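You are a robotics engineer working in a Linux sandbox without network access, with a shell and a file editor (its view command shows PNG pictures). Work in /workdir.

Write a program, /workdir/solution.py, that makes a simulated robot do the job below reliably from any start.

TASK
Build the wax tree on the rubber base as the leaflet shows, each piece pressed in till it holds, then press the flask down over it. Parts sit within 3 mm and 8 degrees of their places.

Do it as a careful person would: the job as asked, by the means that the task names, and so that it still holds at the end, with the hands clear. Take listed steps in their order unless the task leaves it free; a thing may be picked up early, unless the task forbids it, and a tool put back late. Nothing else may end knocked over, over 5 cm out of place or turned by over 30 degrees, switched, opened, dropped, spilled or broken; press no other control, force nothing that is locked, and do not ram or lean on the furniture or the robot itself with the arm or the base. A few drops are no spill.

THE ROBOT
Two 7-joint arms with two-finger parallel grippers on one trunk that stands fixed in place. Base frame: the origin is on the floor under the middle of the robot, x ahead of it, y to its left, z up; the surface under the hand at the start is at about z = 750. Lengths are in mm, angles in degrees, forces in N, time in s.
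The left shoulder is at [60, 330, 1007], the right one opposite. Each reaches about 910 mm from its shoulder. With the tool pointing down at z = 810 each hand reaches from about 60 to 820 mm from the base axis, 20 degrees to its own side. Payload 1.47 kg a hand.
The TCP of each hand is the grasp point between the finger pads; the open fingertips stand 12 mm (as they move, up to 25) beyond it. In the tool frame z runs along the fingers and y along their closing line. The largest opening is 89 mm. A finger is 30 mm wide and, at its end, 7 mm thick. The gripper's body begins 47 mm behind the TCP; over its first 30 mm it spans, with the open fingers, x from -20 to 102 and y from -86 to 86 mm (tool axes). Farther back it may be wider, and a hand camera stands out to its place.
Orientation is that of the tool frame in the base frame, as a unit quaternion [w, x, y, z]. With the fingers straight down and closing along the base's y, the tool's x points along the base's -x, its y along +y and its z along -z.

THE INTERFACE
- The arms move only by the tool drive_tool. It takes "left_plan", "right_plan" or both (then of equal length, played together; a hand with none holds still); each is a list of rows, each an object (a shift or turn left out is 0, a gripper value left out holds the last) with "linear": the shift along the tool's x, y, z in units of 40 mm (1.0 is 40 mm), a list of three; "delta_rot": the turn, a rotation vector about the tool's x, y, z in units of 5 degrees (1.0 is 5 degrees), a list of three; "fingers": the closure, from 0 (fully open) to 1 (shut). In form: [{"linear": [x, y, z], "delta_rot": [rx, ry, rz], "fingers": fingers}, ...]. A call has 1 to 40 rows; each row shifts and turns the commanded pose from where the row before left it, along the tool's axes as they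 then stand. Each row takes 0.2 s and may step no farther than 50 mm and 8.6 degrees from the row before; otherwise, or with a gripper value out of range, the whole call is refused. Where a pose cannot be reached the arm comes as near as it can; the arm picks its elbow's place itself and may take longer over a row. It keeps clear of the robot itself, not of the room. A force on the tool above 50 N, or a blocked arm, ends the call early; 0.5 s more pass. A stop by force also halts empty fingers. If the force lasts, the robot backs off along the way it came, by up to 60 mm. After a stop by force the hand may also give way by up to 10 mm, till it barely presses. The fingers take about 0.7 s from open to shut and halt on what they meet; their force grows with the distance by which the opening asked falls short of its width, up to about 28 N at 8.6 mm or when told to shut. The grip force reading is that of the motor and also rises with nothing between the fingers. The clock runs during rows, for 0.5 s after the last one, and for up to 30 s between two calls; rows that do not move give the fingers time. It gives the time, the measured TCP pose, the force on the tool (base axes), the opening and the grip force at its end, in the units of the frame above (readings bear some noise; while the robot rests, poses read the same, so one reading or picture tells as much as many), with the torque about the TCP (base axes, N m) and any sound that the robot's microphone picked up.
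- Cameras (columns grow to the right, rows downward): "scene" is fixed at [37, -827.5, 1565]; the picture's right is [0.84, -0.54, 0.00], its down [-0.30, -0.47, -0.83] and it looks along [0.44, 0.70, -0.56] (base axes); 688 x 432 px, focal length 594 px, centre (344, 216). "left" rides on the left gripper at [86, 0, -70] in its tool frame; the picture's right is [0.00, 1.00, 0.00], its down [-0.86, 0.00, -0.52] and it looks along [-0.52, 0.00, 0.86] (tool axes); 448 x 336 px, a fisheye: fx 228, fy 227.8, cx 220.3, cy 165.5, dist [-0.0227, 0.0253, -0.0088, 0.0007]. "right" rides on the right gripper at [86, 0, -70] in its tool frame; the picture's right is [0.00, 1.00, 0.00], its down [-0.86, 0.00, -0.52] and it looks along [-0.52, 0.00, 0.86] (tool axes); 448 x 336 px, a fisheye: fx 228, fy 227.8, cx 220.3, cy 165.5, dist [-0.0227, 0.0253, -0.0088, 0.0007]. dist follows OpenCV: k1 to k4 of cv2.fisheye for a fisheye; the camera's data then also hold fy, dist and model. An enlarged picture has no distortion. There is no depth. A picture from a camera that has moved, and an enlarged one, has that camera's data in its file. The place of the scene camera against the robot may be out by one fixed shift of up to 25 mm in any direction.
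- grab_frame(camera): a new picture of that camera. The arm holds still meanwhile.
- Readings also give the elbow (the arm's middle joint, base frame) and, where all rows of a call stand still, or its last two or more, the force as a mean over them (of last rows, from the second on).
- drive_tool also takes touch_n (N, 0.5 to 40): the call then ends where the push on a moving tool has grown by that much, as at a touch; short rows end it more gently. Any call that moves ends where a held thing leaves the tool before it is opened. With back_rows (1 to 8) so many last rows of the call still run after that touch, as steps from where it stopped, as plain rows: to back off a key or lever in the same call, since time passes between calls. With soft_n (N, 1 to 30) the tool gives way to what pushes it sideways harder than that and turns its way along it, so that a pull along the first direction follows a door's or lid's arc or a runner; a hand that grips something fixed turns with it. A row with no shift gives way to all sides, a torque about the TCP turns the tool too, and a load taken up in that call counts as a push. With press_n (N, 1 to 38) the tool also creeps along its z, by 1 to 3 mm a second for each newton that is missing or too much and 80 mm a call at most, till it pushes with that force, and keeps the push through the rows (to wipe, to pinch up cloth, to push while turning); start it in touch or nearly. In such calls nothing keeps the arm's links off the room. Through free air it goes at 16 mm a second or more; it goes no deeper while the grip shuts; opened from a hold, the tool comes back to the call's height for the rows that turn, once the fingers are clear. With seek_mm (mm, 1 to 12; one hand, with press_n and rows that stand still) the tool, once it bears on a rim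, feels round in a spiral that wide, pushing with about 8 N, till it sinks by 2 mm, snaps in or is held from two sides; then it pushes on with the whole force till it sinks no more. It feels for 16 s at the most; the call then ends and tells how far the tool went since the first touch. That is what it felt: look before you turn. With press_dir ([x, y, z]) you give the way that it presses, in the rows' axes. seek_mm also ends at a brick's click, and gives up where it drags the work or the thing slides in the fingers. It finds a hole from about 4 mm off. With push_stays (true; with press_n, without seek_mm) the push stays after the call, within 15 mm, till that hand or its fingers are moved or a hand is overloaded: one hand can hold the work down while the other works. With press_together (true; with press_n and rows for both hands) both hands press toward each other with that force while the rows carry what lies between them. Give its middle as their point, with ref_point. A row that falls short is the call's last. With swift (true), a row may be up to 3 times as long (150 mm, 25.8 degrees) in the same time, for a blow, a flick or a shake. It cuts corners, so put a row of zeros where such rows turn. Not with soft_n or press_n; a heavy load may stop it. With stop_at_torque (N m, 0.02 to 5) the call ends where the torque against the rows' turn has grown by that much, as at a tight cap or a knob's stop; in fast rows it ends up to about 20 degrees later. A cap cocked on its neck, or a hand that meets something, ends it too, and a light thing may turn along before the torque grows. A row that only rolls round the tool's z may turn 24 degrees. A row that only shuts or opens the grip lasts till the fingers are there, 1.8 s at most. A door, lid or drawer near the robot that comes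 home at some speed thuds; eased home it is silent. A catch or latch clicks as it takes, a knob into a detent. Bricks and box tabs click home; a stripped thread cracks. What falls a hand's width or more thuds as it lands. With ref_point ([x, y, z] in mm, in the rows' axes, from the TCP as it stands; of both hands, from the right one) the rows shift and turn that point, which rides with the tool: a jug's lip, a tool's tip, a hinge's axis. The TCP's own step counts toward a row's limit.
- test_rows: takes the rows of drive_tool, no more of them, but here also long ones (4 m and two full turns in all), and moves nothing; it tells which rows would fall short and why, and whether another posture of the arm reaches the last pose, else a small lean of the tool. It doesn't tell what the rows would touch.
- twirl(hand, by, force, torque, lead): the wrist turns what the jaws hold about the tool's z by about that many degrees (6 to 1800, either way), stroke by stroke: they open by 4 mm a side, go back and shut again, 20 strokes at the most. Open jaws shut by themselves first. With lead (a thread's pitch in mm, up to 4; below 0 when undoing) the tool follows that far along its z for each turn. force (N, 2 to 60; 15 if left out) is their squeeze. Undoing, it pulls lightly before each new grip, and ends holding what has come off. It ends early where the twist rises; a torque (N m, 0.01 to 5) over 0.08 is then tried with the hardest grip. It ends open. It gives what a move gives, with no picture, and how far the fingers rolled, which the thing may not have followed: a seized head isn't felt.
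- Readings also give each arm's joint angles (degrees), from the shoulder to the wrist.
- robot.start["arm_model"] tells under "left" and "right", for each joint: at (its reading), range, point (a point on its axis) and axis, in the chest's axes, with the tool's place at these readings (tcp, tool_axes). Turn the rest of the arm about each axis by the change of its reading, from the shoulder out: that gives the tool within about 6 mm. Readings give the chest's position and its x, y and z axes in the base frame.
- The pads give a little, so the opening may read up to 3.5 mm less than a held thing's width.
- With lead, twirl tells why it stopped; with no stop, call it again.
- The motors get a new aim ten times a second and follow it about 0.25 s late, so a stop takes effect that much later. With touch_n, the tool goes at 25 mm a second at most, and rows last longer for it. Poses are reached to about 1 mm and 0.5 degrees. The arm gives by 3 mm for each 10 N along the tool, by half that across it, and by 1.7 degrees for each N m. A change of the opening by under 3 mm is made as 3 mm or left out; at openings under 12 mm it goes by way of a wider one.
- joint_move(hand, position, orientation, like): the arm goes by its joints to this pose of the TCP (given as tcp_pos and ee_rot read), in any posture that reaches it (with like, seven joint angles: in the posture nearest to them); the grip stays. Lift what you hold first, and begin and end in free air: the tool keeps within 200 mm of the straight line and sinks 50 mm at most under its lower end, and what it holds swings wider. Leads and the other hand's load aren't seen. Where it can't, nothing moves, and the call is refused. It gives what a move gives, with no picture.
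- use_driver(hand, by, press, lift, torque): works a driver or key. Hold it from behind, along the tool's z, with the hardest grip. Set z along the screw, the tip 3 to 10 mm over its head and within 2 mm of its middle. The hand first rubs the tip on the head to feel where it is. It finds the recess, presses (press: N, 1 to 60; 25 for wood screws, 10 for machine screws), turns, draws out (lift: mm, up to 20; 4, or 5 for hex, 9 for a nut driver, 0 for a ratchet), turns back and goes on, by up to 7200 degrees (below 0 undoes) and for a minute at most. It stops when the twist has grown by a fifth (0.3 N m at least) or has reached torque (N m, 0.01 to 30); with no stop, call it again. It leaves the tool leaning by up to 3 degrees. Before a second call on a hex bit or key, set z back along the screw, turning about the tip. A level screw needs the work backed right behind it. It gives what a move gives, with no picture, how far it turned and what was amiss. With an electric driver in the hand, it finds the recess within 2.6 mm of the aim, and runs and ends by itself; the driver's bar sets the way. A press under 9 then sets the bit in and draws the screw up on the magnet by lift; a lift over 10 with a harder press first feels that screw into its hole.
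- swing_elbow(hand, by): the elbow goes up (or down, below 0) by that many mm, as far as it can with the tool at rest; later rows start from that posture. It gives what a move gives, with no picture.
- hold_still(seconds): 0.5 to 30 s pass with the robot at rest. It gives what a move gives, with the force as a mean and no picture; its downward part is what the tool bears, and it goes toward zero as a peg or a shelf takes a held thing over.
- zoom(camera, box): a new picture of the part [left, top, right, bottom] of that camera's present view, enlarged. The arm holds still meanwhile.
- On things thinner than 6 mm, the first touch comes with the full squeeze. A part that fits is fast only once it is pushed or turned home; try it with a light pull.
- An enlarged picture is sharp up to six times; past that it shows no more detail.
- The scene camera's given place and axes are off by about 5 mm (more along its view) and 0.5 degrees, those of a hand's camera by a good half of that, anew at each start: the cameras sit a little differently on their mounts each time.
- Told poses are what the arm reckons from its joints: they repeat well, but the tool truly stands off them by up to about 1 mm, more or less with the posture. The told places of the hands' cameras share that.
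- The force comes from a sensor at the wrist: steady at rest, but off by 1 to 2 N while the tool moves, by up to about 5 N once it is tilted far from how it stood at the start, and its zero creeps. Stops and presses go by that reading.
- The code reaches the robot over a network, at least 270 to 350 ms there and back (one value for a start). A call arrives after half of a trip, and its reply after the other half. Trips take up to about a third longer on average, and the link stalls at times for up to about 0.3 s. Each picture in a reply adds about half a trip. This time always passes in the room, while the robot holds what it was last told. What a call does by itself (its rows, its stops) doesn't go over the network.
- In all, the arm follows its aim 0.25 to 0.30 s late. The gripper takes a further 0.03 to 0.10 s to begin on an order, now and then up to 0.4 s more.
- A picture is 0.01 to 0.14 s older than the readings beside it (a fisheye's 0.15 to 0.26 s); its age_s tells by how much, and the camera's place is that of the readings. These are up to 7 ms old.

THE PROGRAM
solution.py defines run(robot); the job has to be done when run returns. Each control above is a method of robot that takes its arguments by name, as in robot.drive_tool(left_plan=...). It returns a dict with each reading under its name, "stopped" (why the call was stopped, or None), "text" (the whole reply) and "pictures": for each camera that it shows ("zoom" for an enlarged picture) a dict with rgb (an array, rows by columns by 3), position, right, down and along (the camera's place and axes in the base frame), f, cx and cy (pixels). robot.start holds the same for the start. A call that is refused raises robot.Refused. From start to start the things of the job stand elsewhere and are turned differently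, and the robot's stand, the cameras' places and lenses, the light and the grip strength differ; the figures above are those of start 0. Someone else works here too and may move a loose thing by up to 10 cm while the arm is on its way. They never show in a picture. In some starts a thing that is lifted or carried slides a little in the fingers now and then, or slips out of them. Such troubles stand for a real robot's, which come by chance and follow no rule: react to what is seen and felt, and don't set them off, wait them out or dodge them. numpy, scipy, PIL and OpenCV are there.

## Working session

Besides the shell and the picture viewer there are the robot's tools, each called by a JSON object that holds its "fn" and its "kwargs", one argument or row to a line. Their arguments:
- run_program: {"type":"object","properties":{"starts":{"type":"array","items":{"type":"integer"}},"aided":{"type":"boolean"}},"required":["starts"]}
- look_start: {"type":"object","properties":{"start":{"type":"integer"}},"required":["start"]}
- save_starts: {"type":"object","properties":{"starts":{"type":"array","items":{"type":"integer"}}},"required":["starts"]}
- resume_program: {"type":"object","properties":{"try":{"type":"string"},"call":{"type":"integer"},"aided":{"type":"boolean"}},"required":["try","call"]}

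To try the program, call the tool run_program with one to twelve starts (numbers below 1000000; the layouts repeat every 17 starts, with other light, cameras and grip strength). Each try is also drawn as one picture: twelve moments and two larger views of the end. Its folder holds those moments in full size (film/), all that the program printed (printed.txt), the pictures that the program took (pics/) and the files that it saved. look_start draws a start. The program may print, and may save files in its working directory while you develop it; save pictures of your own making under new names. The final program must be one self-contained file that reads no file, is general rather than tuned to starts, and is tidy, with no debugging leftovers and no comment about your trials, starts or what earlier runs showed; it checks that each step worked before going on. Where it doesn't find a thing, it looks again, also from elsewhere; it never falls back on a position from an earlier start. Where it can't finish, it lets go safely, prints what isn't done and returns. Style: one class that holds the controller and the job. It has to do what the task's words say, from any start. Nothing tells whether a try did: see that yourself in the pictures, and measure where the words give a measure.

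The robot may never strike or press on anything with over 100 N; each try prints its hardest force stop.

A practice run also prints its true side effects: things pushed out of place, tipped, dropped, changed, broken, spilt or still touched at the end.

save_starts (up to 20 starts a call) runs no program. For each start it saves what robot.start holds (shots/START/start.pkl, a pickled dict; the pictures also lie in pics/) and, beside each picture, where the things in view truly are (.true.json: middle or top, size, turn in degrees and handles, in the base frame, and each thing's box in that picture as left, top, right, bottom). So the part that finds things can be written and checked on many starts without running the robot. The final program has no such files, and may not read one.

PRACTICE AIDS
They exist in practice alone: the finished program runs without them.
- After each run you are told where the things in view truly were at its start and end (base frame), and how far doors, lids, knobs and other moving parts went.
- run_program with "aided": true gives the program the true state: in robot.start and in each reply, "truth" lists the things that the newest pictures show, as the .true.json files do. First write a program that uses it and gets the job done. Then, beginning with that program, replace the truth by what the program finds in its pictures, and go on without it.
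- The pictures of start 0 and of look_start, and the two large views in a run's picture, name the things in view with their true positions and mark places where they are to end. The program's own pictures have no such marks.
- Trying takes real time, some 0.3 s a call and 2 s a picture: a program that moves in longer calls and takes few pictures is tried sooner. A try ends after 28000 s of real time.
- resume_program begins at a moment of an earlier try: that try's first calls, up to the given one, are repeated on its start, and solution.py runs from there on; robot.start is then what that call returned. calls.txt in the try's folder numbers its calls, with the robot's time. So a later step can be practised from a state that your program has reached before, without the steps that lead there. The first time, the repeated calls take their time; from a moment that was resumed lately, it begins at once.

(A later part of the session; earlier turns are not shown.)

```bash
cd /workdir; cat src/e3_plan.py
```

```text
    # ------------------------------------------------------------ planning

    def plan(self, thing, goals, choose=grasps):
        """The best hand and grasp to take a thing from where it lies to one of the goal poses; None if there is none."""
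        ways = choose(thing)
        if not (ways and len(goals)):
            return None
        tools = np.array([way.tool for way in ways])
        others, own = self.obstacles(without=thing), apply(thing.pose, thing.shape.skin)
        room = self.swept_room([tools @ shift(-back * Z) for back in (0, 15, 35)], ways[0].opening, np.vstack([others, own]))
        usable = np.flatnonzero((room > LEAST_ROOM) & (clearance(tools, ways[0].width + 2, own) > 0))
        options = []
        for hand in self.hands if len(usable) else []:
            taking, comfort = self.working_postures(hand, tools[usable])
            merit = np.array([ways[index].merit for index in usable]) + room_merit(room[usable])
            merit += self.random.uniform(0, min(1.5 * self.snags_at(thing), 4), len(merit))
            option = self.placing(hand, thing.kind, inverse(thing.pose) @ tools[usable], ways[0].width, goals, others, merit, comfort)
            if option:
                options.append(Record(**vars(option), grasp=ways[usable[option.index]], choose=choose,
                                      taking=taking[option.index], room=room[usable[option.index]]))
        return max(options, key=lambda option: option.merit + 1.5 * option.hand.side, default=None)

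    def snags_at(self, thing):
        """How many moves have failed where the thing is; the more, the more the next plan is left to chance."""
        return sum(np.linalg.norm(middle(thing) - spot) < 25 for spot in self.snags)

    def placing(self, hand, kind, holds, width, goals, points, merit=(0,), comfort=(90,)):
        """The best of the ways to bring a part, with the tool at one of these holds on it, to one of the goals."""
        hold, goal = (index.ravel() for index in np.indices((len(holds), len(goals))))
        places = goals[goal] @ holds[hold]
        fitting = (places[:, 2, 2] < 0.05) & (places[:, 2, 0] > -0.55) & (np.take(comfort, hold) >= LEAST_EASE)
        hold, goal, places = hold[fitting], goal[fitting], places[fitting]
        if not len(places):
            return None
        room = self.swept_room([places, shift(12 * Z) @ places, places @ shift(-15 * Z)], release_opening(width), points)
        merit = np.take(merit, hold) + room_merit(room)
        ranked = np.flatnonzero(room > LEAST_ROOM)
        ranked = ranked[np.argsort(-merit[ranked], kind='stable')]
        for batch in (ranked[first:first + 120] for first in range(0, len(ranked), 120)):
            joints, easy = self.working_postures(hand, places[batch], 170 if kind == 'flask' else 70)
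            easy = np.minimum(easy, np.take(comfort, hold[batch]))
            total = np.where(easy >= LEAST_EASE, merit[batch] + 0.3 * np.minimum(easy, 15), -np.inf)
            if np.isfinite(total.max()):
                best = batch[total.argmax()]
                return Record(hand=hand, index=hold[best], goal=goals[goal[best]], putting=joints[total.argmax()],
                              merit=total.max(), there=room[best], comfort=easy[total.argmax()])
        return None

    def swept_room(self, stages, opening, points):
        """The least room that each tool pose has over the stages of its way."""
        least = np.full(len(stages[0]), np.inf)
        for tools in stages:
            free = least > 0
            if free.any():
                least[free] = np.minimum(least[free], self.room(tools[free], opening, points))
        return least

    def working_postures(self, hand, tools, rise=70):
        """Postures for these poses, and their ease there and a little higher up."""
        joints, comfort = postures(hand.arm, tools, self.wall)
        higher, reached = solve_arm(hand.arm, shift(rise * Z) @ tools, joints, 12)
        return joints, np.minimum(comfort, np.where(reached, ease(hand.arm, higher, self.wall), -1000))

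    def ease_of_taking(self, tools, opening, points):
        """For each tool pose how easily one of the hands gets there."""
        comfort = np.max([self.working_postures(hand, tools)[1] for hand in self.hands], axis=0)
        return np.minimum(comfort, 10 * self.room(tools, opening, points))

    def ease_from_above(self, spot, yaws):
        """For each yaw how easily a hand comes down on a spot with its fingers closing along that yaw."""
        pitches = np.array([0, 15, 30] * 2)
        tools = np.array([shift(spot) @ turn(Z, yaw + side) @ turn(Y, pitch) @ turn(Y, 180)
                          for yaw in yaws for side, pitch in zip([90] * 3 + [-90] * 3, pitches)])
        comfort = np.max([self.working_postures(hand, tools)[1] + 2 * hand.side for hand in self.hands], axis=0)
        comfort = np.minimum(comfort, self.room(tools, 20, np.zeros((1, 3)), 30))
        return (np.minimum(comfort, 15).reshape(len(yaws), -1) - 0.1 * pitches).max(axis=1)

    def best_heading(self):
        """The heading of the tree that is nearest to the leaflet's and has all its cups within easy reach."""
        yaws = np.arange(-90, 90, 10)
        comfort = np.min([self.ease_from_above(apply(self.tree.pose, cup + 135 * Z), yaws) for cup in CUPS], axis=0)
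        return yaws[np.argmax(comfort - 0.03 * np.abs(yaws))]

    def seat(self, number):
        """The pose, on the base, of the part of that number."""
        bearer, place = SEATS[number]
        return self.tree.parts[bearer][1] @ shift(place)

    def seats(self, number, period):
        """The poses of a part in the seat of that number, turned by each multiple of the period."""
        return np.array([self.tree.pose @ self.seat(number) @ turn(Z, yaw) for yaw in range(0, 360, period)])

    def rests(self, kind, number, least_room):
        """The poses in which a part may be left loosely in a seat, to be taken again from above with that much room."""
        goals = shift((8 if kind == 'stem' else 3) * Z) @ self.seats(number, 15)
        if kind not in RINGS:
            return goals
        ways = top_grasps(thing_at(kind, shift(LOOSE * Z), 0), *FACES[kind], (90,), (0,), (0, -4, 4, -8, 8))
        tools, points = (self.seats(number, 15)[:, None] @ np.array([way.tool for way in ways])).reshape(-1, 4, 4), self.obstacles()
        taking, leaving = (self.room(tools, opening, points).reshape(len(goals), -1)
                           for opening in (ways[0].opening, release_opening(ways[0].width)))
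        home = np.where(goals[:, :3, 0] @ goals[0, :3, 0] > 0, 0, len(goals) // 2)
        comfort = self.ease_from_above(goals[0, :3, 3] + 45 * Z, [heading(goal[:3, 0]) for goal in goals])
        return goals[(comfort >= min(comfort.max() - 2, 8)) & np.any((taking > least_room) & (leaving[home] > min(least_room, 1)), axis=1)]

    def routes(self, thing):
        """The moves that bring a thing on, the best first: their aim, seat, grasps and goal poses."""
        kind, number = thing.kind, len(self.tree.parts)
        if stands(thing):
            homes = self.seats(number, max(thing.shape.period, 15))
            if thing.seat == number:
                yield 'home', number, grasps, homes[[np.argmax(homes[:, :3, 0] @ thing.pose[:3, 0])]]
            yield 'home', number, grasps, homes
        if thing.seat:
            return
        spares = [later for later in range(len(SEATS) - 1, number, -1) if SEATS[later][0] == SEATS[number][0] and kind in RINGS]
        seats = [number] * (kind != 'flask') + [later for later in spares if BUILD_ORDER[later] in RINGS]
        for least_room, seat in itertools.product((1.6, LEAST_ROOM) if kind in RINGS else (0,), seats):
            for choose in [grasps] + [rough_grasps] * bool(stands(thing)):
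                yield 'seat', seat, choose, self.rests(kind, seat, least_room)
        if not (kind in RINGS and stands(thing)):
            for choose in (grasps, rough_grasps, end_grasps):
                yield 'table', None, choose, self.free_places(thing)

    def route(self, thing):
        """The plan for a thing's next move; None if it has none."""
        if thing.kind in RINGS and stands(thing) and self.snags_at(thing) % 2 and not (thing.seat or self.on_board(thing)):
            return self.plan_topple(thing)
        for aim, seat, choose, goals in self.routes(thing):
            plan = self.plan(thing, goals, choose)
            if plan:
                return Record(**vars(plan), aim=aim, seat=seat, goals=goals)
        return self.plan_drag(thing) if thing.kind in RINGS and not stands(thing) else None

    def plan_sweep(self, tools, way, sinking, points):
        """The best hand and pose to take the shut fingers along a way, after sinking by so much; None if there is none."""
        room = self.swept_room([shift(part * way + rise * Z) @ tools for part in np.linspace(0, 1, 5) for rise in (0, 30)], 0, points)
        options = []
        for hand in self.hands:
            joints, comfort = self.working_postures(hand, tools)
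            comfort = np.minimum(comfort, self.working_postures(hand, shift(way) @ tools)[1])
            options += [Record(aim='drag', hand=hand, tool=tools[index], way=way, sinking=sinking, taking=joints[index],
                               merit=room_merit(room[index]) + 0.3 * min(comfort[index], 15))
                        for index in np.flatnonzero((room > -1) & (comfort >= LEAST_EASE))]
        return max(options, key=lambda option: option.merit, default=None)

    def plan_topple(self, ring):
        """A sweep that lays flat a ring that stands on its edge; None if there is none."""
        plans = [self.plan_sweep(shift(-way / 2) @ pushers(ring), way, 0, self.obstacles(without=ring))
                 for way in (side * 40 * unit(ring.pose[:3, 0] * [1, 1, 0]) for side in (1, -1))]
        return max(filter(None, plans), key=lambda plan: plan.merit, default=None)

    def plan_drag(self, ring):
        """A sweep that drags a lying ring to where there is more room; None if there is none."""
        points = self.obstacles(without=ring)
        ways = np.array([apply(turn(Z, yaw), length * X) for yaw in range(0, 360, 15) for length in (40, 70, 100, 140, 180)])
        paths = apply(ring.pose, RING_CENTRE * Z) + ways[:, None] * np.linspace(0, 1, 25)[:, None]
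        gaps = self.gaps(paths, points)
        clear = (gaps.min(axis=1) > min(gaps[0, 0] - 1, 20)) & (paths[:, -1, 0] > min(self.near_edge(), paths[0, 0, 0]))
        ways, ends = ways[clear], paths[clear, -1]
        merit = [np.mean(self.ease_of_taking(shift(end + 20 * Z) @ DOWNWARD, 28, points) > LEAST_EASE)
                 - np.linalg.norm(end[:2] - WORK_SPOT) / 500 - np.linalg.norm(way) / 1000 for way, end in zip(ways, ends)]
        return next(filter(None, (self.plan_sweep(hooks(ring), way, 10, points) for way in ways[np.argsort(merit)[::-1]])), None)

    def near_edge(self):
        """The least x at which the table is sure to bear a thing."""
        return max(MAP[board_cells(self.wood)][:, 0].min(initial=520) + 30, 380)

    def gaps(self, spots, points):
        """How far spots on the table are from the points and from the leaflet's foot."""
        if self.leaflet is not None:
            points = np.vstack([points, apply(self.leaflet, np.linspace(-Y, Y, 200) * LEAFLET_WIDTH / 2)])
        return cKDTree(points[:, :2]).query(spots[..., :2])[0]

    def free_places(self, thing):
        """Poses of a thing as it lies, or of the flask on end, on clear spots of the table where it is easy to take."""
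        points = self.obstacles(without=thing)
        spots = np.array([(x, y, TABLE) for x in np.arange(self.near_edge(), min(660, self.front), 20) for y in range(-200, 330, 20)])
        merit = np.minimum(self.gaps(spots, points), 85) - 0.05 * np.linalg.norm(spots[:, :2] - WORK_SPOT, axis=1)
        merit[np.linalg.norm((spots - middle(thing))[:, :2], axis=1) < 30] -= 25
        poses = FLASK_ENDS if thing.kind == 'flask' else [shift([*-middle(thing)[:2], -lowest(thing)]) @ thing.pose]
        goals = []
        for _ in range(3):
            spot = spots[merit.argmax()]
            merit[np.linalg.norm(spots - spot, axis=1) < 70] = -np.inf
            goals += [shift(spot) @ turn(Z, yaw) @ pose for yaw in range(0, 360, 30) for pose in poses]
        goals = np.array(goals)
        if thing.kind == 'flask' or stands(thing):
            return goals
        grasp = max(grasps(thing), key=lambda grasp: grasp.merit - 5 * grasp.tool[2, 0])
        comfort = self.ease_of_taking(goals @ inverse(thing.pose) @ grasp.tool, grasp.opening, points)
        return goals[comfort >= min(comfort.max(), 10)]
```

```bash
cd /workdir; cat src/e4_handle.py src/e5_job.py dev/harness.py
```

```text
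    # ------------------------------------------------------------ watching the work

    def held_body(self, hand, doubt, slide=(0, 0, 0)):
        """The hand's load, as a body that may have slid or swung between the pads by so much."""
        load = hand.load
        centre = hand.pose @ shift(load.spot + slide)
        showing = sunk(load.shape, load.sunk)
        return body([(showing, shift(-load.spot) @ load.sure_grip)], centre, doubt * load.play, centre[:3, :3])

    def holds(self, hand):
        return hand.load is not None and hand.opening > hand.load.width / 2

    def note_grip(self, hand, held, views):
        """Notes the load's fitted pose, after a wider search if that fits badly; tells whether the load was found.

        One view tells distance poorly, so later fits start from what two views or a clear slide have shown.
        """
        if not self.holds(hand):
            return False
        if held.match < 0.5:
            guesses = [self.held_body(hand, 4, (x, 0, z)) for x in (-7, 0, 7) for z in (-16, -8, 0, 8)]
            for guess in guesses:
                fit([guess, body(self.tree.parts, self.tree.pose, 0)], views, narrowing(8))
            best = max(guesses, key=lambda guess: guess.support)
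            held = best if best.support > held.support + 0.15 * held.count else held
        if held.support <= 0:
            return False
        load = hand.load
        load.grip = inverse(hand.pose) @ held.pose @ held.parts[0][1]
        if len(views) > 1 or np.abs(difference(load.sure_grip, load.grip) / [2, 2, 2, 3, 3, 3]).max() > 1:
            load.sure_grip = load.grip
        return True

    def examine(self, hand):
        """Finds how the load sits between the fingers; tells whether it is still there."""
        load = hand.load
        view = self.look(hand, apply(hand.pose @ load.grip, load.shape.middle), 3 * load.shape.middle[2] + 10)
        held = self.held_body(hand, 1)
        fit([held], [view], narrowing(4))
        return self.note_grip(hand, held, [view])

    def fit_tree(self, views, doubt, others=()):
        """Fits the tree, which may have slid by so much, along with other bodies; tells whether it is there."""
        tree = self.tree
        before = tree.pose
        tree.pose, tree.doubt = upright(before, [*before[:2, 3], TABLE]), np.array([doubt, doubt, 0.3, 0.1, 0.1, doubt])
        seated = [thing for thing in self.things if thing.seat]
        for thing in seated:
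            thing.doubt = np.array([doubt, doubt, 0.5, 3, 3, 8])
        fit([tree, *seated, *others], views, narrowing(3 * doubt))
        for thing in seated:
            thing.pose = upright(thing.pose, apply(tree.pose @ self.seat(thing.seat), LOOSE * Z))
        return tree.match > TREE_MATCH

    def sight_up(self, hand, size, doubt):
        """Fits the load and the tree in this hand's picture and the watching hand's; tells whether both are there."""
        spot, watcher = (hand.pose @ hand.load.grip)[:3, 3], self.other(hand)
        views = [self.look(hand, spot, size)]
        if watcher.station == 'watching':
            views.append(self.look(watcher, spot, size))
            views[1].doubt = 3
            fit([body(self.tree.parts, self.tree.pose, 0)], views[1:], narrowing(8))
        held = self.held_body(hand, 1.5)
        there = self.fit_tree(views, doubt, [held])
        views[-1].doubt = 0
        return there and self.note_grip(hand, held, views)

    def tree_stays(self, hand):
        """Whether the tree is still in its place, as far as the loaded hand's camera can tell."""
        view = self.look(hand, apply(self.tree.pose, 50 * Z), 200)
        return self.fit_tree([view], 4, [self.held_body(hand, 0)]) or self.tree.count < 80

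    def search_tree(self, hands):
        """Looks from above for the tree, which may have been moved and turned; tells whether it was found."""
        before = self.tree.pose
        for hand, offset in itertools.product(hands, SURVEY_OFFSETS):
            spot = before[:3, 3] + np.multiply(offset, [1, 1, 0])
            self.park(self.other(hand))
            if not self.overlook(hand, spot):
                continue
            view = self.look(hand, spot, 420)
            screen_off(view, self.leaflet_screens())
            found = upright(before, find_base(view).pose[:3, 3])
            guesses = [body(self.tree.parts, found @ turn(Z, yaw), (3, 3, 0.3, 0.1, 0.1, 6)) for yaw in range(-180, 180, 12)]
            for guess in guesses:
                fit([guess], [view], (5, 3, 2))
            best = max(guesses, key=lambda guess: guess.match - 3e-4 * abs(difference(before, guess.pose)[5]))
            if best.match > 0.5:
                for thing in self.things:
                    thing.pose = best.pose @ inverse(before) @ thing.pose if thing.seat else thing.pose
                self.tree.pose = best.pose
                return self.fit_tree([self.look(hand, apply(best.pose, 50 * Z), 200)], 2)
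        return False

    def sight_thing(self, hand, thing, doubt):
        """Fits a thing afresh in a close picture; tells whether it still is about where it was."""
        before, view = thing.pose, self.look(hand, middle(thing), 3 * thing.shape.middle[2] + 20 + 40 * bool(thing.seat))
        if thing.seat:
            return self.fit_tree([view], doubt) and thing.match > 0.4
        thing.doubt = doubt * np.array([1, 1, 2, 3, 3, 3])
        fit([thing], [view], narrowing(4 * doubt))
        self.settle(thing, view)
        return thing.match > 0.5 and np.abs(difference(before, thing.pose)).max() < 15

    # ------------------------------------------------------------ handling

    def pick(self, thing, plan):
        """Shuts the fingers on a thing as planned; tells whether they hold it."""
        hand, grasp = plan.hand, plan.grasp
        self.park(self.other(hand))
        if not self.cruise(hand, grasp.tool @ shift(-45 * Z), plan.taking):
            return False
        self.set_opening(hand, grasp.opening)
        if not self.come_down(hand, grasp.tool @ shift(-45 * Z)):
            return False
        for back, doubt in ((15, 2), (2 * grasp.rests, 0.7)):
            if not self.sight_thing(hand, thing, doubt):
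                return False
            grasp = min(plan.choose(thing), key=lambda other: np.abs(difference(grasp.tool, other.tool)).sum())
            self.glide(hand, grasp.tool @ shift(-back * Z), step=4, touch_n=TOUCH)
            if apply(inverse(grasp.tool), hand.pose[:3, 3])[2] < -back - 2:
                self.glide(hand, hand.pose @ shift(-30 * Z), step=8)
                return False
        if grasp.rests:
            self.lower(hand, 5, step=0.5)
        spot = apply(inverse(hand.pose), grasp.spot) * [1, 0, 1]
        grip = shift(spot - apply(inverse(grasp.tool), grasp.spot)) @ inverse(grasp.tool) @ thing.pose
        self.set_opening(hand, 0)
        play = np.array([1, 0.1, 1, 0.3, 3, 0.3] if thing.kind in RINGS and grasp.width < 15 else [1, 0.3, 1, 3, 3, 3])
        hand.load = Record(kind=thing.kind, shape=thing.shape, width=grasp.width, spot=spot, grip=grip, play=play,
                           first_grip=grip, sure_grip=grip, source=thing.pose, sunk=0)
        self.things = [other for other in self.things if other is not thing]
        return self.holds(hand)

    def lift(self, hand):
        """Lifts the load clear and sees how it sits; tells whether it came along."""
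        hand.load.sunk = 0
        return self.holds(hand) and self.glide(hand, shift(25 * Z) @ hand.pose, step=5) and self.examine(hand)

    def twist(self, hand, goal):
        """Turns a load that stands in its seat to the goal's yaw; tells whether there was room for that."""
        now = hand.pose @ hand.load.grip
        axis, yaw = shift(now[:3, 3]), wrapped(heading(goal[:3, 0]) - heading(now[:3, 0]))
        tools = np.array([axis @ turn(Z, part) @ inverse(axis) @ hand.pose for part in np.linspace(0, yaw, int(abs(yaw) / 6.5) + 2)[1:]])
        joints, reached = solve_arm(hand.arm, tools, [hand.joints] * len(tools))
        return (reached.all() and ease(hand.arm, joints, self.wall).min() > 0
                and self.room(tools, hand.opening, self.obstacles()).min() > 0 and self.glide(hand, *tools))

    def insert(self, hand, number, goal, joints):
        """Brings the load into a seat, as far as the goal or as it goes without force; tells whether it is in."""
        load, place = hand.load, inverse(self.tree.pose) @ goal
        depth = self.seat(number)[2, 3] + DEPTHS[load.kind] - place[2, 3]

        def over(height):
            return shift((depth + height) * Z) @ self.tree.pose @ place @ inverse(load.grip)

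        def fits():
            return (np.linalg.norm(difference(hand.pose, over(0))[3:]) < 12
                    and self.room(over(-6)[None], release_opening(load.width), self.obstacles())[0] > -1)

        size, heights = (170, [155, 100, 45, 6]) if load.kind == 'flask' else (80, [20, 6])
        heights += [HOVER] * 4
        if not (self.cruise(hand, over(heights[0]), joints) and self.tree_stays(hand) and self.come_down(hand, over(heights[0]))):
            return False
        if load.kind != 'flask':
            self.watch(hand, over(HOVER))
        for above, below in zip(heights, heights[1:]):
            if not (self.sight_up(hand, size + 2 * min(above, 35), 2 if above > 6 else 1) and fits()):
                return False
            miss = difference(hand.pose @ load.grip, over(above) @ load.grip)
            if not self.glide(hand, over(above), over(below), step=5, touch_n=TOUCH):
                return False
            if above == HOVER and np.abs(miss[:2]).max() < 0.5 and abs(miss[2]) < 1.5:
                break
        self.lower(hand, HOVER + depth, force=SEATING)
        load.sunk = (over(0) - hand.pose)[2, 3] * ('tier' not in load.kind)
        return self.snapped or self.sight_up(hand, size + 10, 1.7) and self.sits(hand, number)

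    def sits(self, hand, number):
        """Whether the load's lower end is well down in the seat of that number."""
        offset = (inverse(self.tree.pose @ self.seat(number)) @ hand.pose @ hand.load.grip)[:3, 3]
        return np.hypot(*offset[:2]) < 3 and -3 < offset[2] < DEPTHS[hand.load.kind] - 3

    def push(self, hand, force):
        """Pushes straight down with that force; tells whether the part has snapped home."""
        self.drive(hand, [{}] * 10, press_n=force, press_dir=(-hand.pose[2, :3]).tolist())
        return self.snapped

    def press(self, hand, travel):
        """Pushes ever harder till the part snaps home, unless it gives by more than that; tells whether it is home."""
        top = hand.pose[2, 3]
        return self.snapped or any(self.push(hand, force) for force in PRESSES if hand.pose[2, 3] > top - travel - 3)

    def press_flask(self, hand):
        """Presses the flask home with a fingertip on each side of its rim; tells whether it is home."""
        above = apply(self.tree.pose @ self.seat(-1), (FLASK_LENGTH + DEPTHS['flask'] + fingertip(STRADDLE)) * Z)
        tool = upright(hand.pose, above) @ turn(X, 180)
        self.glide(hand, shift(20 * Z) @ tool)
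        self.set_opening(hand, STRADDLE)
        home = self.glide(hand, tool, step=8) and self.lower(hand, DEPTHS['flask'] + 4) and self.press(hand, DEPTHS['flask'])
        any(self.glide(hand, shift(20 * Z) @ tool, step=8) for _ in range(2))
        return home

    def release(self, hand):
        """Opens the fingers a little and draws them back."""
        self.set_opening(hand, release_opening(hand.load.width))
        hand.load = None
        self.glide(hand, hand.pose @ shift(-30 * Z), step=8)

    def drag(self, ring, plan):
        """Sweeps the shut fingers along the table, through or against a ring; tells whether they went the whole way."""
        hand = plan.hand
        self.park(self.other(hand))
        if not self.cruise(hand, plan.tool, plan.taking):
            return False
        self.set_opening(hand, 0)
        if not self.come_down(hand, shift(25 * Z) @ plan.tool):
            return False
        self.lower(hand, 25 + plan.sinking, step=1)
        dragged = self.glide(hand, shift(plan.way) @ hand.pose, step=5, touch_n=2 * SEATING)
        self.glide(hand, shift(30 * Z) @ hand.pose, step=5)
        ring.pose = shift((hand.pose - plan.tool)[:3, 3] * [1, 1, 0] * (not stands(ring))) @ ring.pose
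        return dragged

    def set_down(self, hand, goal, joints):
        """Puts the load on the table; tells whether it got there."""
        load = hand.load

        def over(height):
            tool = goal @ inverse(load.grip)
            return shift((TABLE + height - self.extremes(hand, tool)[:, 2].min()) * Z) @ tool

        if not self.travel(hand, over(25), joints):
            return False
        if self.examine(hand) and np.linalg.norm(difference(hand.pose, over(25))[3:]) < 20:
            self.glide(hand, over(25), over(8), step=5, touch_n=TOUCH)
        self.lower(hand, 35)
        self.things.append(thing_at(load.kind, hand.pose @ load.grip, 1))
        self.release(hand)
        return True

    def recover(self, hand):
        """Frees the hand after a move that failed; what it still holds is put on the table."""
        load = hand.load
        if self.holds(hand):
            self.park(self.other(hand))
            goals = self.free_places(thing_at(load.kind, load.source, 1))
            for grip in (load.grip, load.first_grip):
                way = self.placing(hand, load.kind, inverse(grip)[None], load.width, goals, self.obstacles())
                if way and self.set_down(hand, way.goal @ inverse(grip) @ load.grip, way.putting):
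                    return
            if self.set_down(hand, load.source @ inverse(load.first_grip) @ load.grip, None):
                return
            any(self.lower(hand, 75, step=2) for _ in range(6))
        if load:
            self.things.append(thing_at(load.kind, laid(load.kind, hand.pose[:3, 3], 0, 90), 1))
            self.release(hand)

    # ------------------------------------------------------------ the job

    def locate(self, kind):
        """A loose thing of that kind, freshly seen from close by; None if it isn't where the map has it."""
        thing = min((thing for thing in self.things if thing.kind == kind),
                    key=lambda thing: (not thing.seat, self.snags_at(thing), np.linalg.norm(middle(thing)[:2] - WORK_SPOT)))
        if thing.seat:
            return thing
        spot, known = middle(thing), self.things
        for hand in self.hands[::1 if spot[1] > -80 else -1]:
            self.park(self.other(hand))
            if self.overlook(hand, spot, aside=130 * (kind == 'flask')):
                for size in (420,) if kind == 'flask' else (190, 420):
                    self.refresh(self.look(hand, spot, size), flask=kind == 'flask')
                    seen = [other for other in self.things if other.kind == kind and not any(other is old for old in known)]
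                    if seen:
                        return min(seen, key=lambda other: np.linalg.norm(middle(other) - spot))
                break
        self.things = [other for other in self.things if other is not thing]
        return None

    def carry(self, hand, plan):
        """Lifts the load and brings it to a goal of the plan; tells whether it got there."""
        places = inverse(self.tree.pose) @ np.array([plan.goal, *plan.goals])
        for _ in range(4):
            if not self.lift(hand):
                return False
            if self.tree.match <= TREE_MATCH and plan.aim != 'table' and not self.search_tree([self.other(hand), hand]):
                return False
            self.park(self.other(hand))
            load, goals = hand.load, self.tree.pose @ places
            way = self.placing(hand, load.kind, inverse(load.sure_grip)[None], load.width, goals, self.obstacles())
            if not way and np.abs(difference(load.first_grip, load.grip)).max() > 5:
                return False
            goal, joints = (way.goal, way.putting) if way else (goals[0], plan.putting)
            if plan.aim == 'table':
                return self.set_down(hand, goal, joints)
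            if self.insert(hand, plan.seat, goal, joints):
                return True
        self.lift(hand)
        return False

    def move(self, thing, plan):
        """Carries out one move of a thing; tells whether that went as planned."""
        hand, number = plan.hand, len(self.tree.parts)
        if plan.aim == 'drag':
            return self.drag(thing, plan)
        if not (self.pick(thing, plan) and (thing.seat == number and self.twist(hand, plan.goal) or self.carry(hand, plan))):
            return False
        if plan.aim == 'table':
            return True
        snapped = plan.aim == 'home' and thing.kind != 'flask' and self.press(hand, DEPTHS[thing.kind])
        pose = upright(hand.pose @ hand.load.grip, apply(self.tree.pose @ self.seat(plan.seat), LOOSE * Z))
        self.release(hand)
        snapped = self.press_flask(hand) if thing.kind == 'flask' else snapped
        part = thing_at(thing.kind, pose, 1)
        part.seat, part.parts = plan.seat, [(sunk(part.shape, DEPTHS[part.kind] * ('tier' not in part.kind)), np.eye(4))]
        self.things.append(part)
        there = self.sight_thing(hand, part, 1)
        if snapped or not there:
            self.things.pop()
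        if snapped:
            yaw = heading(part.pose[:3, 0]) - heading(self.tree.pose[:3, 0])
            self.tree.parts.append((part.parts[0][0], upright(turn(Z, wrapped(yaw, part.shape.period)), self.seat(number)[:3, 3])))
        return snapped or there and plan.aim == 'seat'

    def start_tree(self, base):
        self.things = [thing for thing in self.things if thing is not base]
        self.tree = body([(SHAPES['base'], np.eye(4))], shift([*base.pose[:2, 3], TABLE]), 1)
        self.tree.pose, self.tree.match = self.tree.pose @ turn(Z, self.best_heading()), base.match

    def add_part(self):
        """Puts the next part in its place; tells whether it is home."""
        left, kind, self.snapped = len(self.wanted()), self.wanted()[0], False
        for _ in range(ATTEMPTS):
            if not any(thing.kind == kind for thing in self.things):
                self.survey()
                continue
            thing = self.locate(kind)
            if thing and kind == 'base':
                self.start_tree(thing)
            elif thing:
                plan = self.route(thing)
                if not (plan and self.move(thing, plan)):
                    self.snags.append(middle(thing))
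                    if plan:
                        self.recover(plan.hand)
            if len(self.wanted()) < left:
                return True
        return False

    def build(self):
        """Does the job as far as it can be done, and leaves the hands empty and clear."""
        while self.wanted() and self.add_part():
            pass
        for hand in self.hands:
            self.park(hand)
        if self.wanted():
            print('Not done; still to be put in:', ', '.join(self.wanted()))
        else:
            print('The tree is built and the flask is pressed down over it.')


def run(robot):
    WaxTreeBuilder(robot).build()


import time, pickle, traceback, sys
np.set_printoptions(precision=1, suppress=True, linewidth=170)
LOG = open('log.txt', 'w'); LOG2 = open('log2.txt', 'w')
STATE = Record(t=0, n=0, truth=[], pics=0, save=True, calls=0, depth=0)
def say(*a):
    print('[%d %.0f]' % (STATE.calls, STATE.t) + ' ' * STATE.depth, *a, file=LOG); LOG.flush()
def overlay_save(view, placed, tag, back=0):
    k = 2
    im = cv2.resize(view.rgb[:, :, ::-1].copy(), None, fx=k, fy=k, interpolation=cv2.INTER_CUBIC)
    for o in (outlines(view, placed) if placed else []):
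        if len(o[0]):
            for u, v in project(view, o[0])[0]: cv2.circle(im, (int((u + .5) * k), int((v + .5) * k)), 1, (255, 255, 0), -1)
    cv2.putText(im, tag, (130, 28), 0, .9, (0, 255, 255), 2)
    cv2.imwrite('o%04d.jpg' % (STATE.calls + back), im, [1, 85])
def watch(robot):
    for name in ('drive_tool', 'joint_move', 'zoom', 'grab_frame', 'hold_still', 'swing_elbow'):
        def wrap(f, name=name):
            def g(**k):
                try: r = f(**k)
                except robot.Refused as e:
                    say('!! REFUSED', name, str(e)[:300]); raise
                STATE.calls += 1; STATE.splits = 0; STATE.t = r.get('time_s', STATE.t); STATE.last = r
                print(STATE.calls, name, *['%s %s o%s F%s M%s' % (h[0], r[h + '_tcp_pos'], r[h + '_opening'], r[h + '_contact_force'], r[h + '_moment']) for h in ('left', 'right') if h + '_tcp_pos' in r and (h + '_plan' in k or k.get('hand') == h)], k.get('press_n', ''), file=LOG2, flush=True)
                if r.get('truth'): STATE.truth = r['truth']
                if r.get('stopped'):
                    s = r['stopped']; say(*(('touch', s[11:17]) if 'as much as was asked' in s else ('!! stopped', name, s[:160])))
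                if k.get('seek_mm'): say('SEEK', r['text'][:r['text'].find('time_s')][-300:].replace('\n', ' '))
                for line in r.get('text', '').split('\n'):
                    if 'sound' in line.lower() or 'heard' in line.lower(): say(line[:200], k.get('press_n', ''), [(x, r[x]) for x in r if 'hear' in x or 'sound' in x])
                return r
            return g
        setattr(robot, name, wrap(getattr(robot, name)))
def describe(t):
    return '%s %s tilt %.0f s%.2f m%.2f' % (t.kind, middle(t), angle_between(t.pose[:3, 2], Z), t.score, t.match)
_fit = fit
def fit(bodies, views, reaches=(3, 2, 1.2, 0.7, 0.5)):
    who = sys._getframe(1).f_code.co_name
    if who == 'fit_tree': who = sys._getframe(2).f_code.co_name
    before = [b.pose for b in bodies]
    _fit(bodies, views, reaches)
    if who == 'note_grip': say('guess m%.2f s%.0f %s' % (bodies[0].match, bodies[0].support, (difference(before[0], bodies[0].pose).reshape(2, 3) @ bodies[0].axes).ravel()))
    elif who not in ('recognise', 'calibrate', 'search_tree', 'find_base') and any(b.doubt.any() for b in bodies):
        if STATE.save:
            for k, v in enumerate(views): overlay_save(v, [(s, b.pose @ p) for b in bodies for s, p in b.parts], who, k + 1 - len(views))
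        say('fit', who, *['| m%.2f n%d s%.0f %s' % (b.match, b.count, b.support, ' '.join('%.1f' % x for x in (difference(p, b.pose).reshape(2, 3) @ b.axes).ravel())) for b, p in zip(bodies, before) if b.doubt.any()])
def trace(b, *names):
    for name in names:
        def wrap(f, name=name):
            def g(*a, **k):
                t = time.time(); STATE.depth += 1; r = f(*a, **k); STATE.depth -= 1
                h = [x for x in a if any(x is y for y in b.hands)] or [x.hand for x in a if hasattr(x, 'hand')]
                extra = '%s %s o%.1f F%s' % (h[0].name[0], h[0].pose[:3, 3], h[0].opening, h[0].force) if h else ''
                if h and h[0].load and b.tree and name in ('lower', 'push', 'sits'):
                    extra += ' tip%s' % (inverse(b.tree.pose) @ h[0].pose @ h[0].load.grip)[:3, 3]
                if name == 'watch': w = b.other(a[0]); extra = '%s eye %s' % (w.station, (w.pose @ CAMERA)[:3, 3] - (a[1] @ a[0].load.grip)[:3, 3])
                if name == 'survey': extra = 'missing %d wall %.0f front %.0f' % (len(b.wanted()) - len(b.things), b.wall, b.front)
                if name == 'locate' and r: extra = describe(r)
                if name == 'route':
                    extra = a[0].kind + ('' if r is None else ' drag %s %s' % (r.hand.name, r.way) if r.aim == 'drag' else ' %s %s %s %s room %.1f %.1f ease %.0f z%s take%s put%s' % (r.aim, r.seat, r.choose.__name__, r.hand.name, r.room, r.there, r.comfort, (r.goal @ inverse(a[0].pose) @ r.grasp.tool)[:3, 2], np.int32(r.taking), np.int32(r.putting)))
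                say(name, '!! False' if r is not None and not isinstance(r, Record) and not r and name not in ('lower', 'twist', 'push') else r if isinstance(r, (bool, np.bool_, str, type(None))) else '', extra, '(%.0fs)' % (time.time() - t))
                return r
            return g
        setattr(b, name, wrap(getattr(b, name)))
def checkpoints(b):
    def wrap(f):
        def g(*a):
            if len(b.snags) >= globals().get('MOST_SNAGS', 7): raise RuntimeError('snags')
            pickle.dump({k: v for k, v in vars(b).items() if k != 'robot' and not callable(v)}, open('state_%d.pkl' % STATE.calls, 'wb'))
            say('=== part', len(b.tree.parts) if b.tree else 0, a[0]); return f(*a)
        return g
    b.locate = wrap(b.locate)
def grips(b):
    def wrap(f):
        def g(hand, held, views):
            before = hand.load.grip; r = f(hand, held, views); d = difference(before, hand.load.grip)
            if held.match < 0.5 or not r or np.abs(d / [2, 2, 2, 6, 6, 6]).max() > 1: say('GRIP', r if r else '!! lost', 'm%.2f' % held.match, d)
            return r
        return g
    b.note_grip = wrap(b.note_grip)
TRACED = 'route locate survey pick lift twist insert press lower set_down move search_tree recover push sits watch drag press_flask'.split()
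def run(robot):
    watch(robot)
    try:
        if 'RESUME' in globals():
            b = object.__new__(WaxTreeBuilder); vars(b).update(pickle.loads(RESUME[1])); b.robot = robot; STATE.calls = RESUME[0]
        else: b = WaxTreeBuilder(robot)
        trace(b, *[n for n in TRACED if hasattr(b, n)]); checkpoints(b); grips(b)
        if 'experiment' in globals(): experiment(b)
        else: b.build()
    except Exception:
        say('!! ERROR', 'snags' if 'Error: snags' in traceback.format_exc() else traceback.format_exc()[-700:])
    say('END')
```

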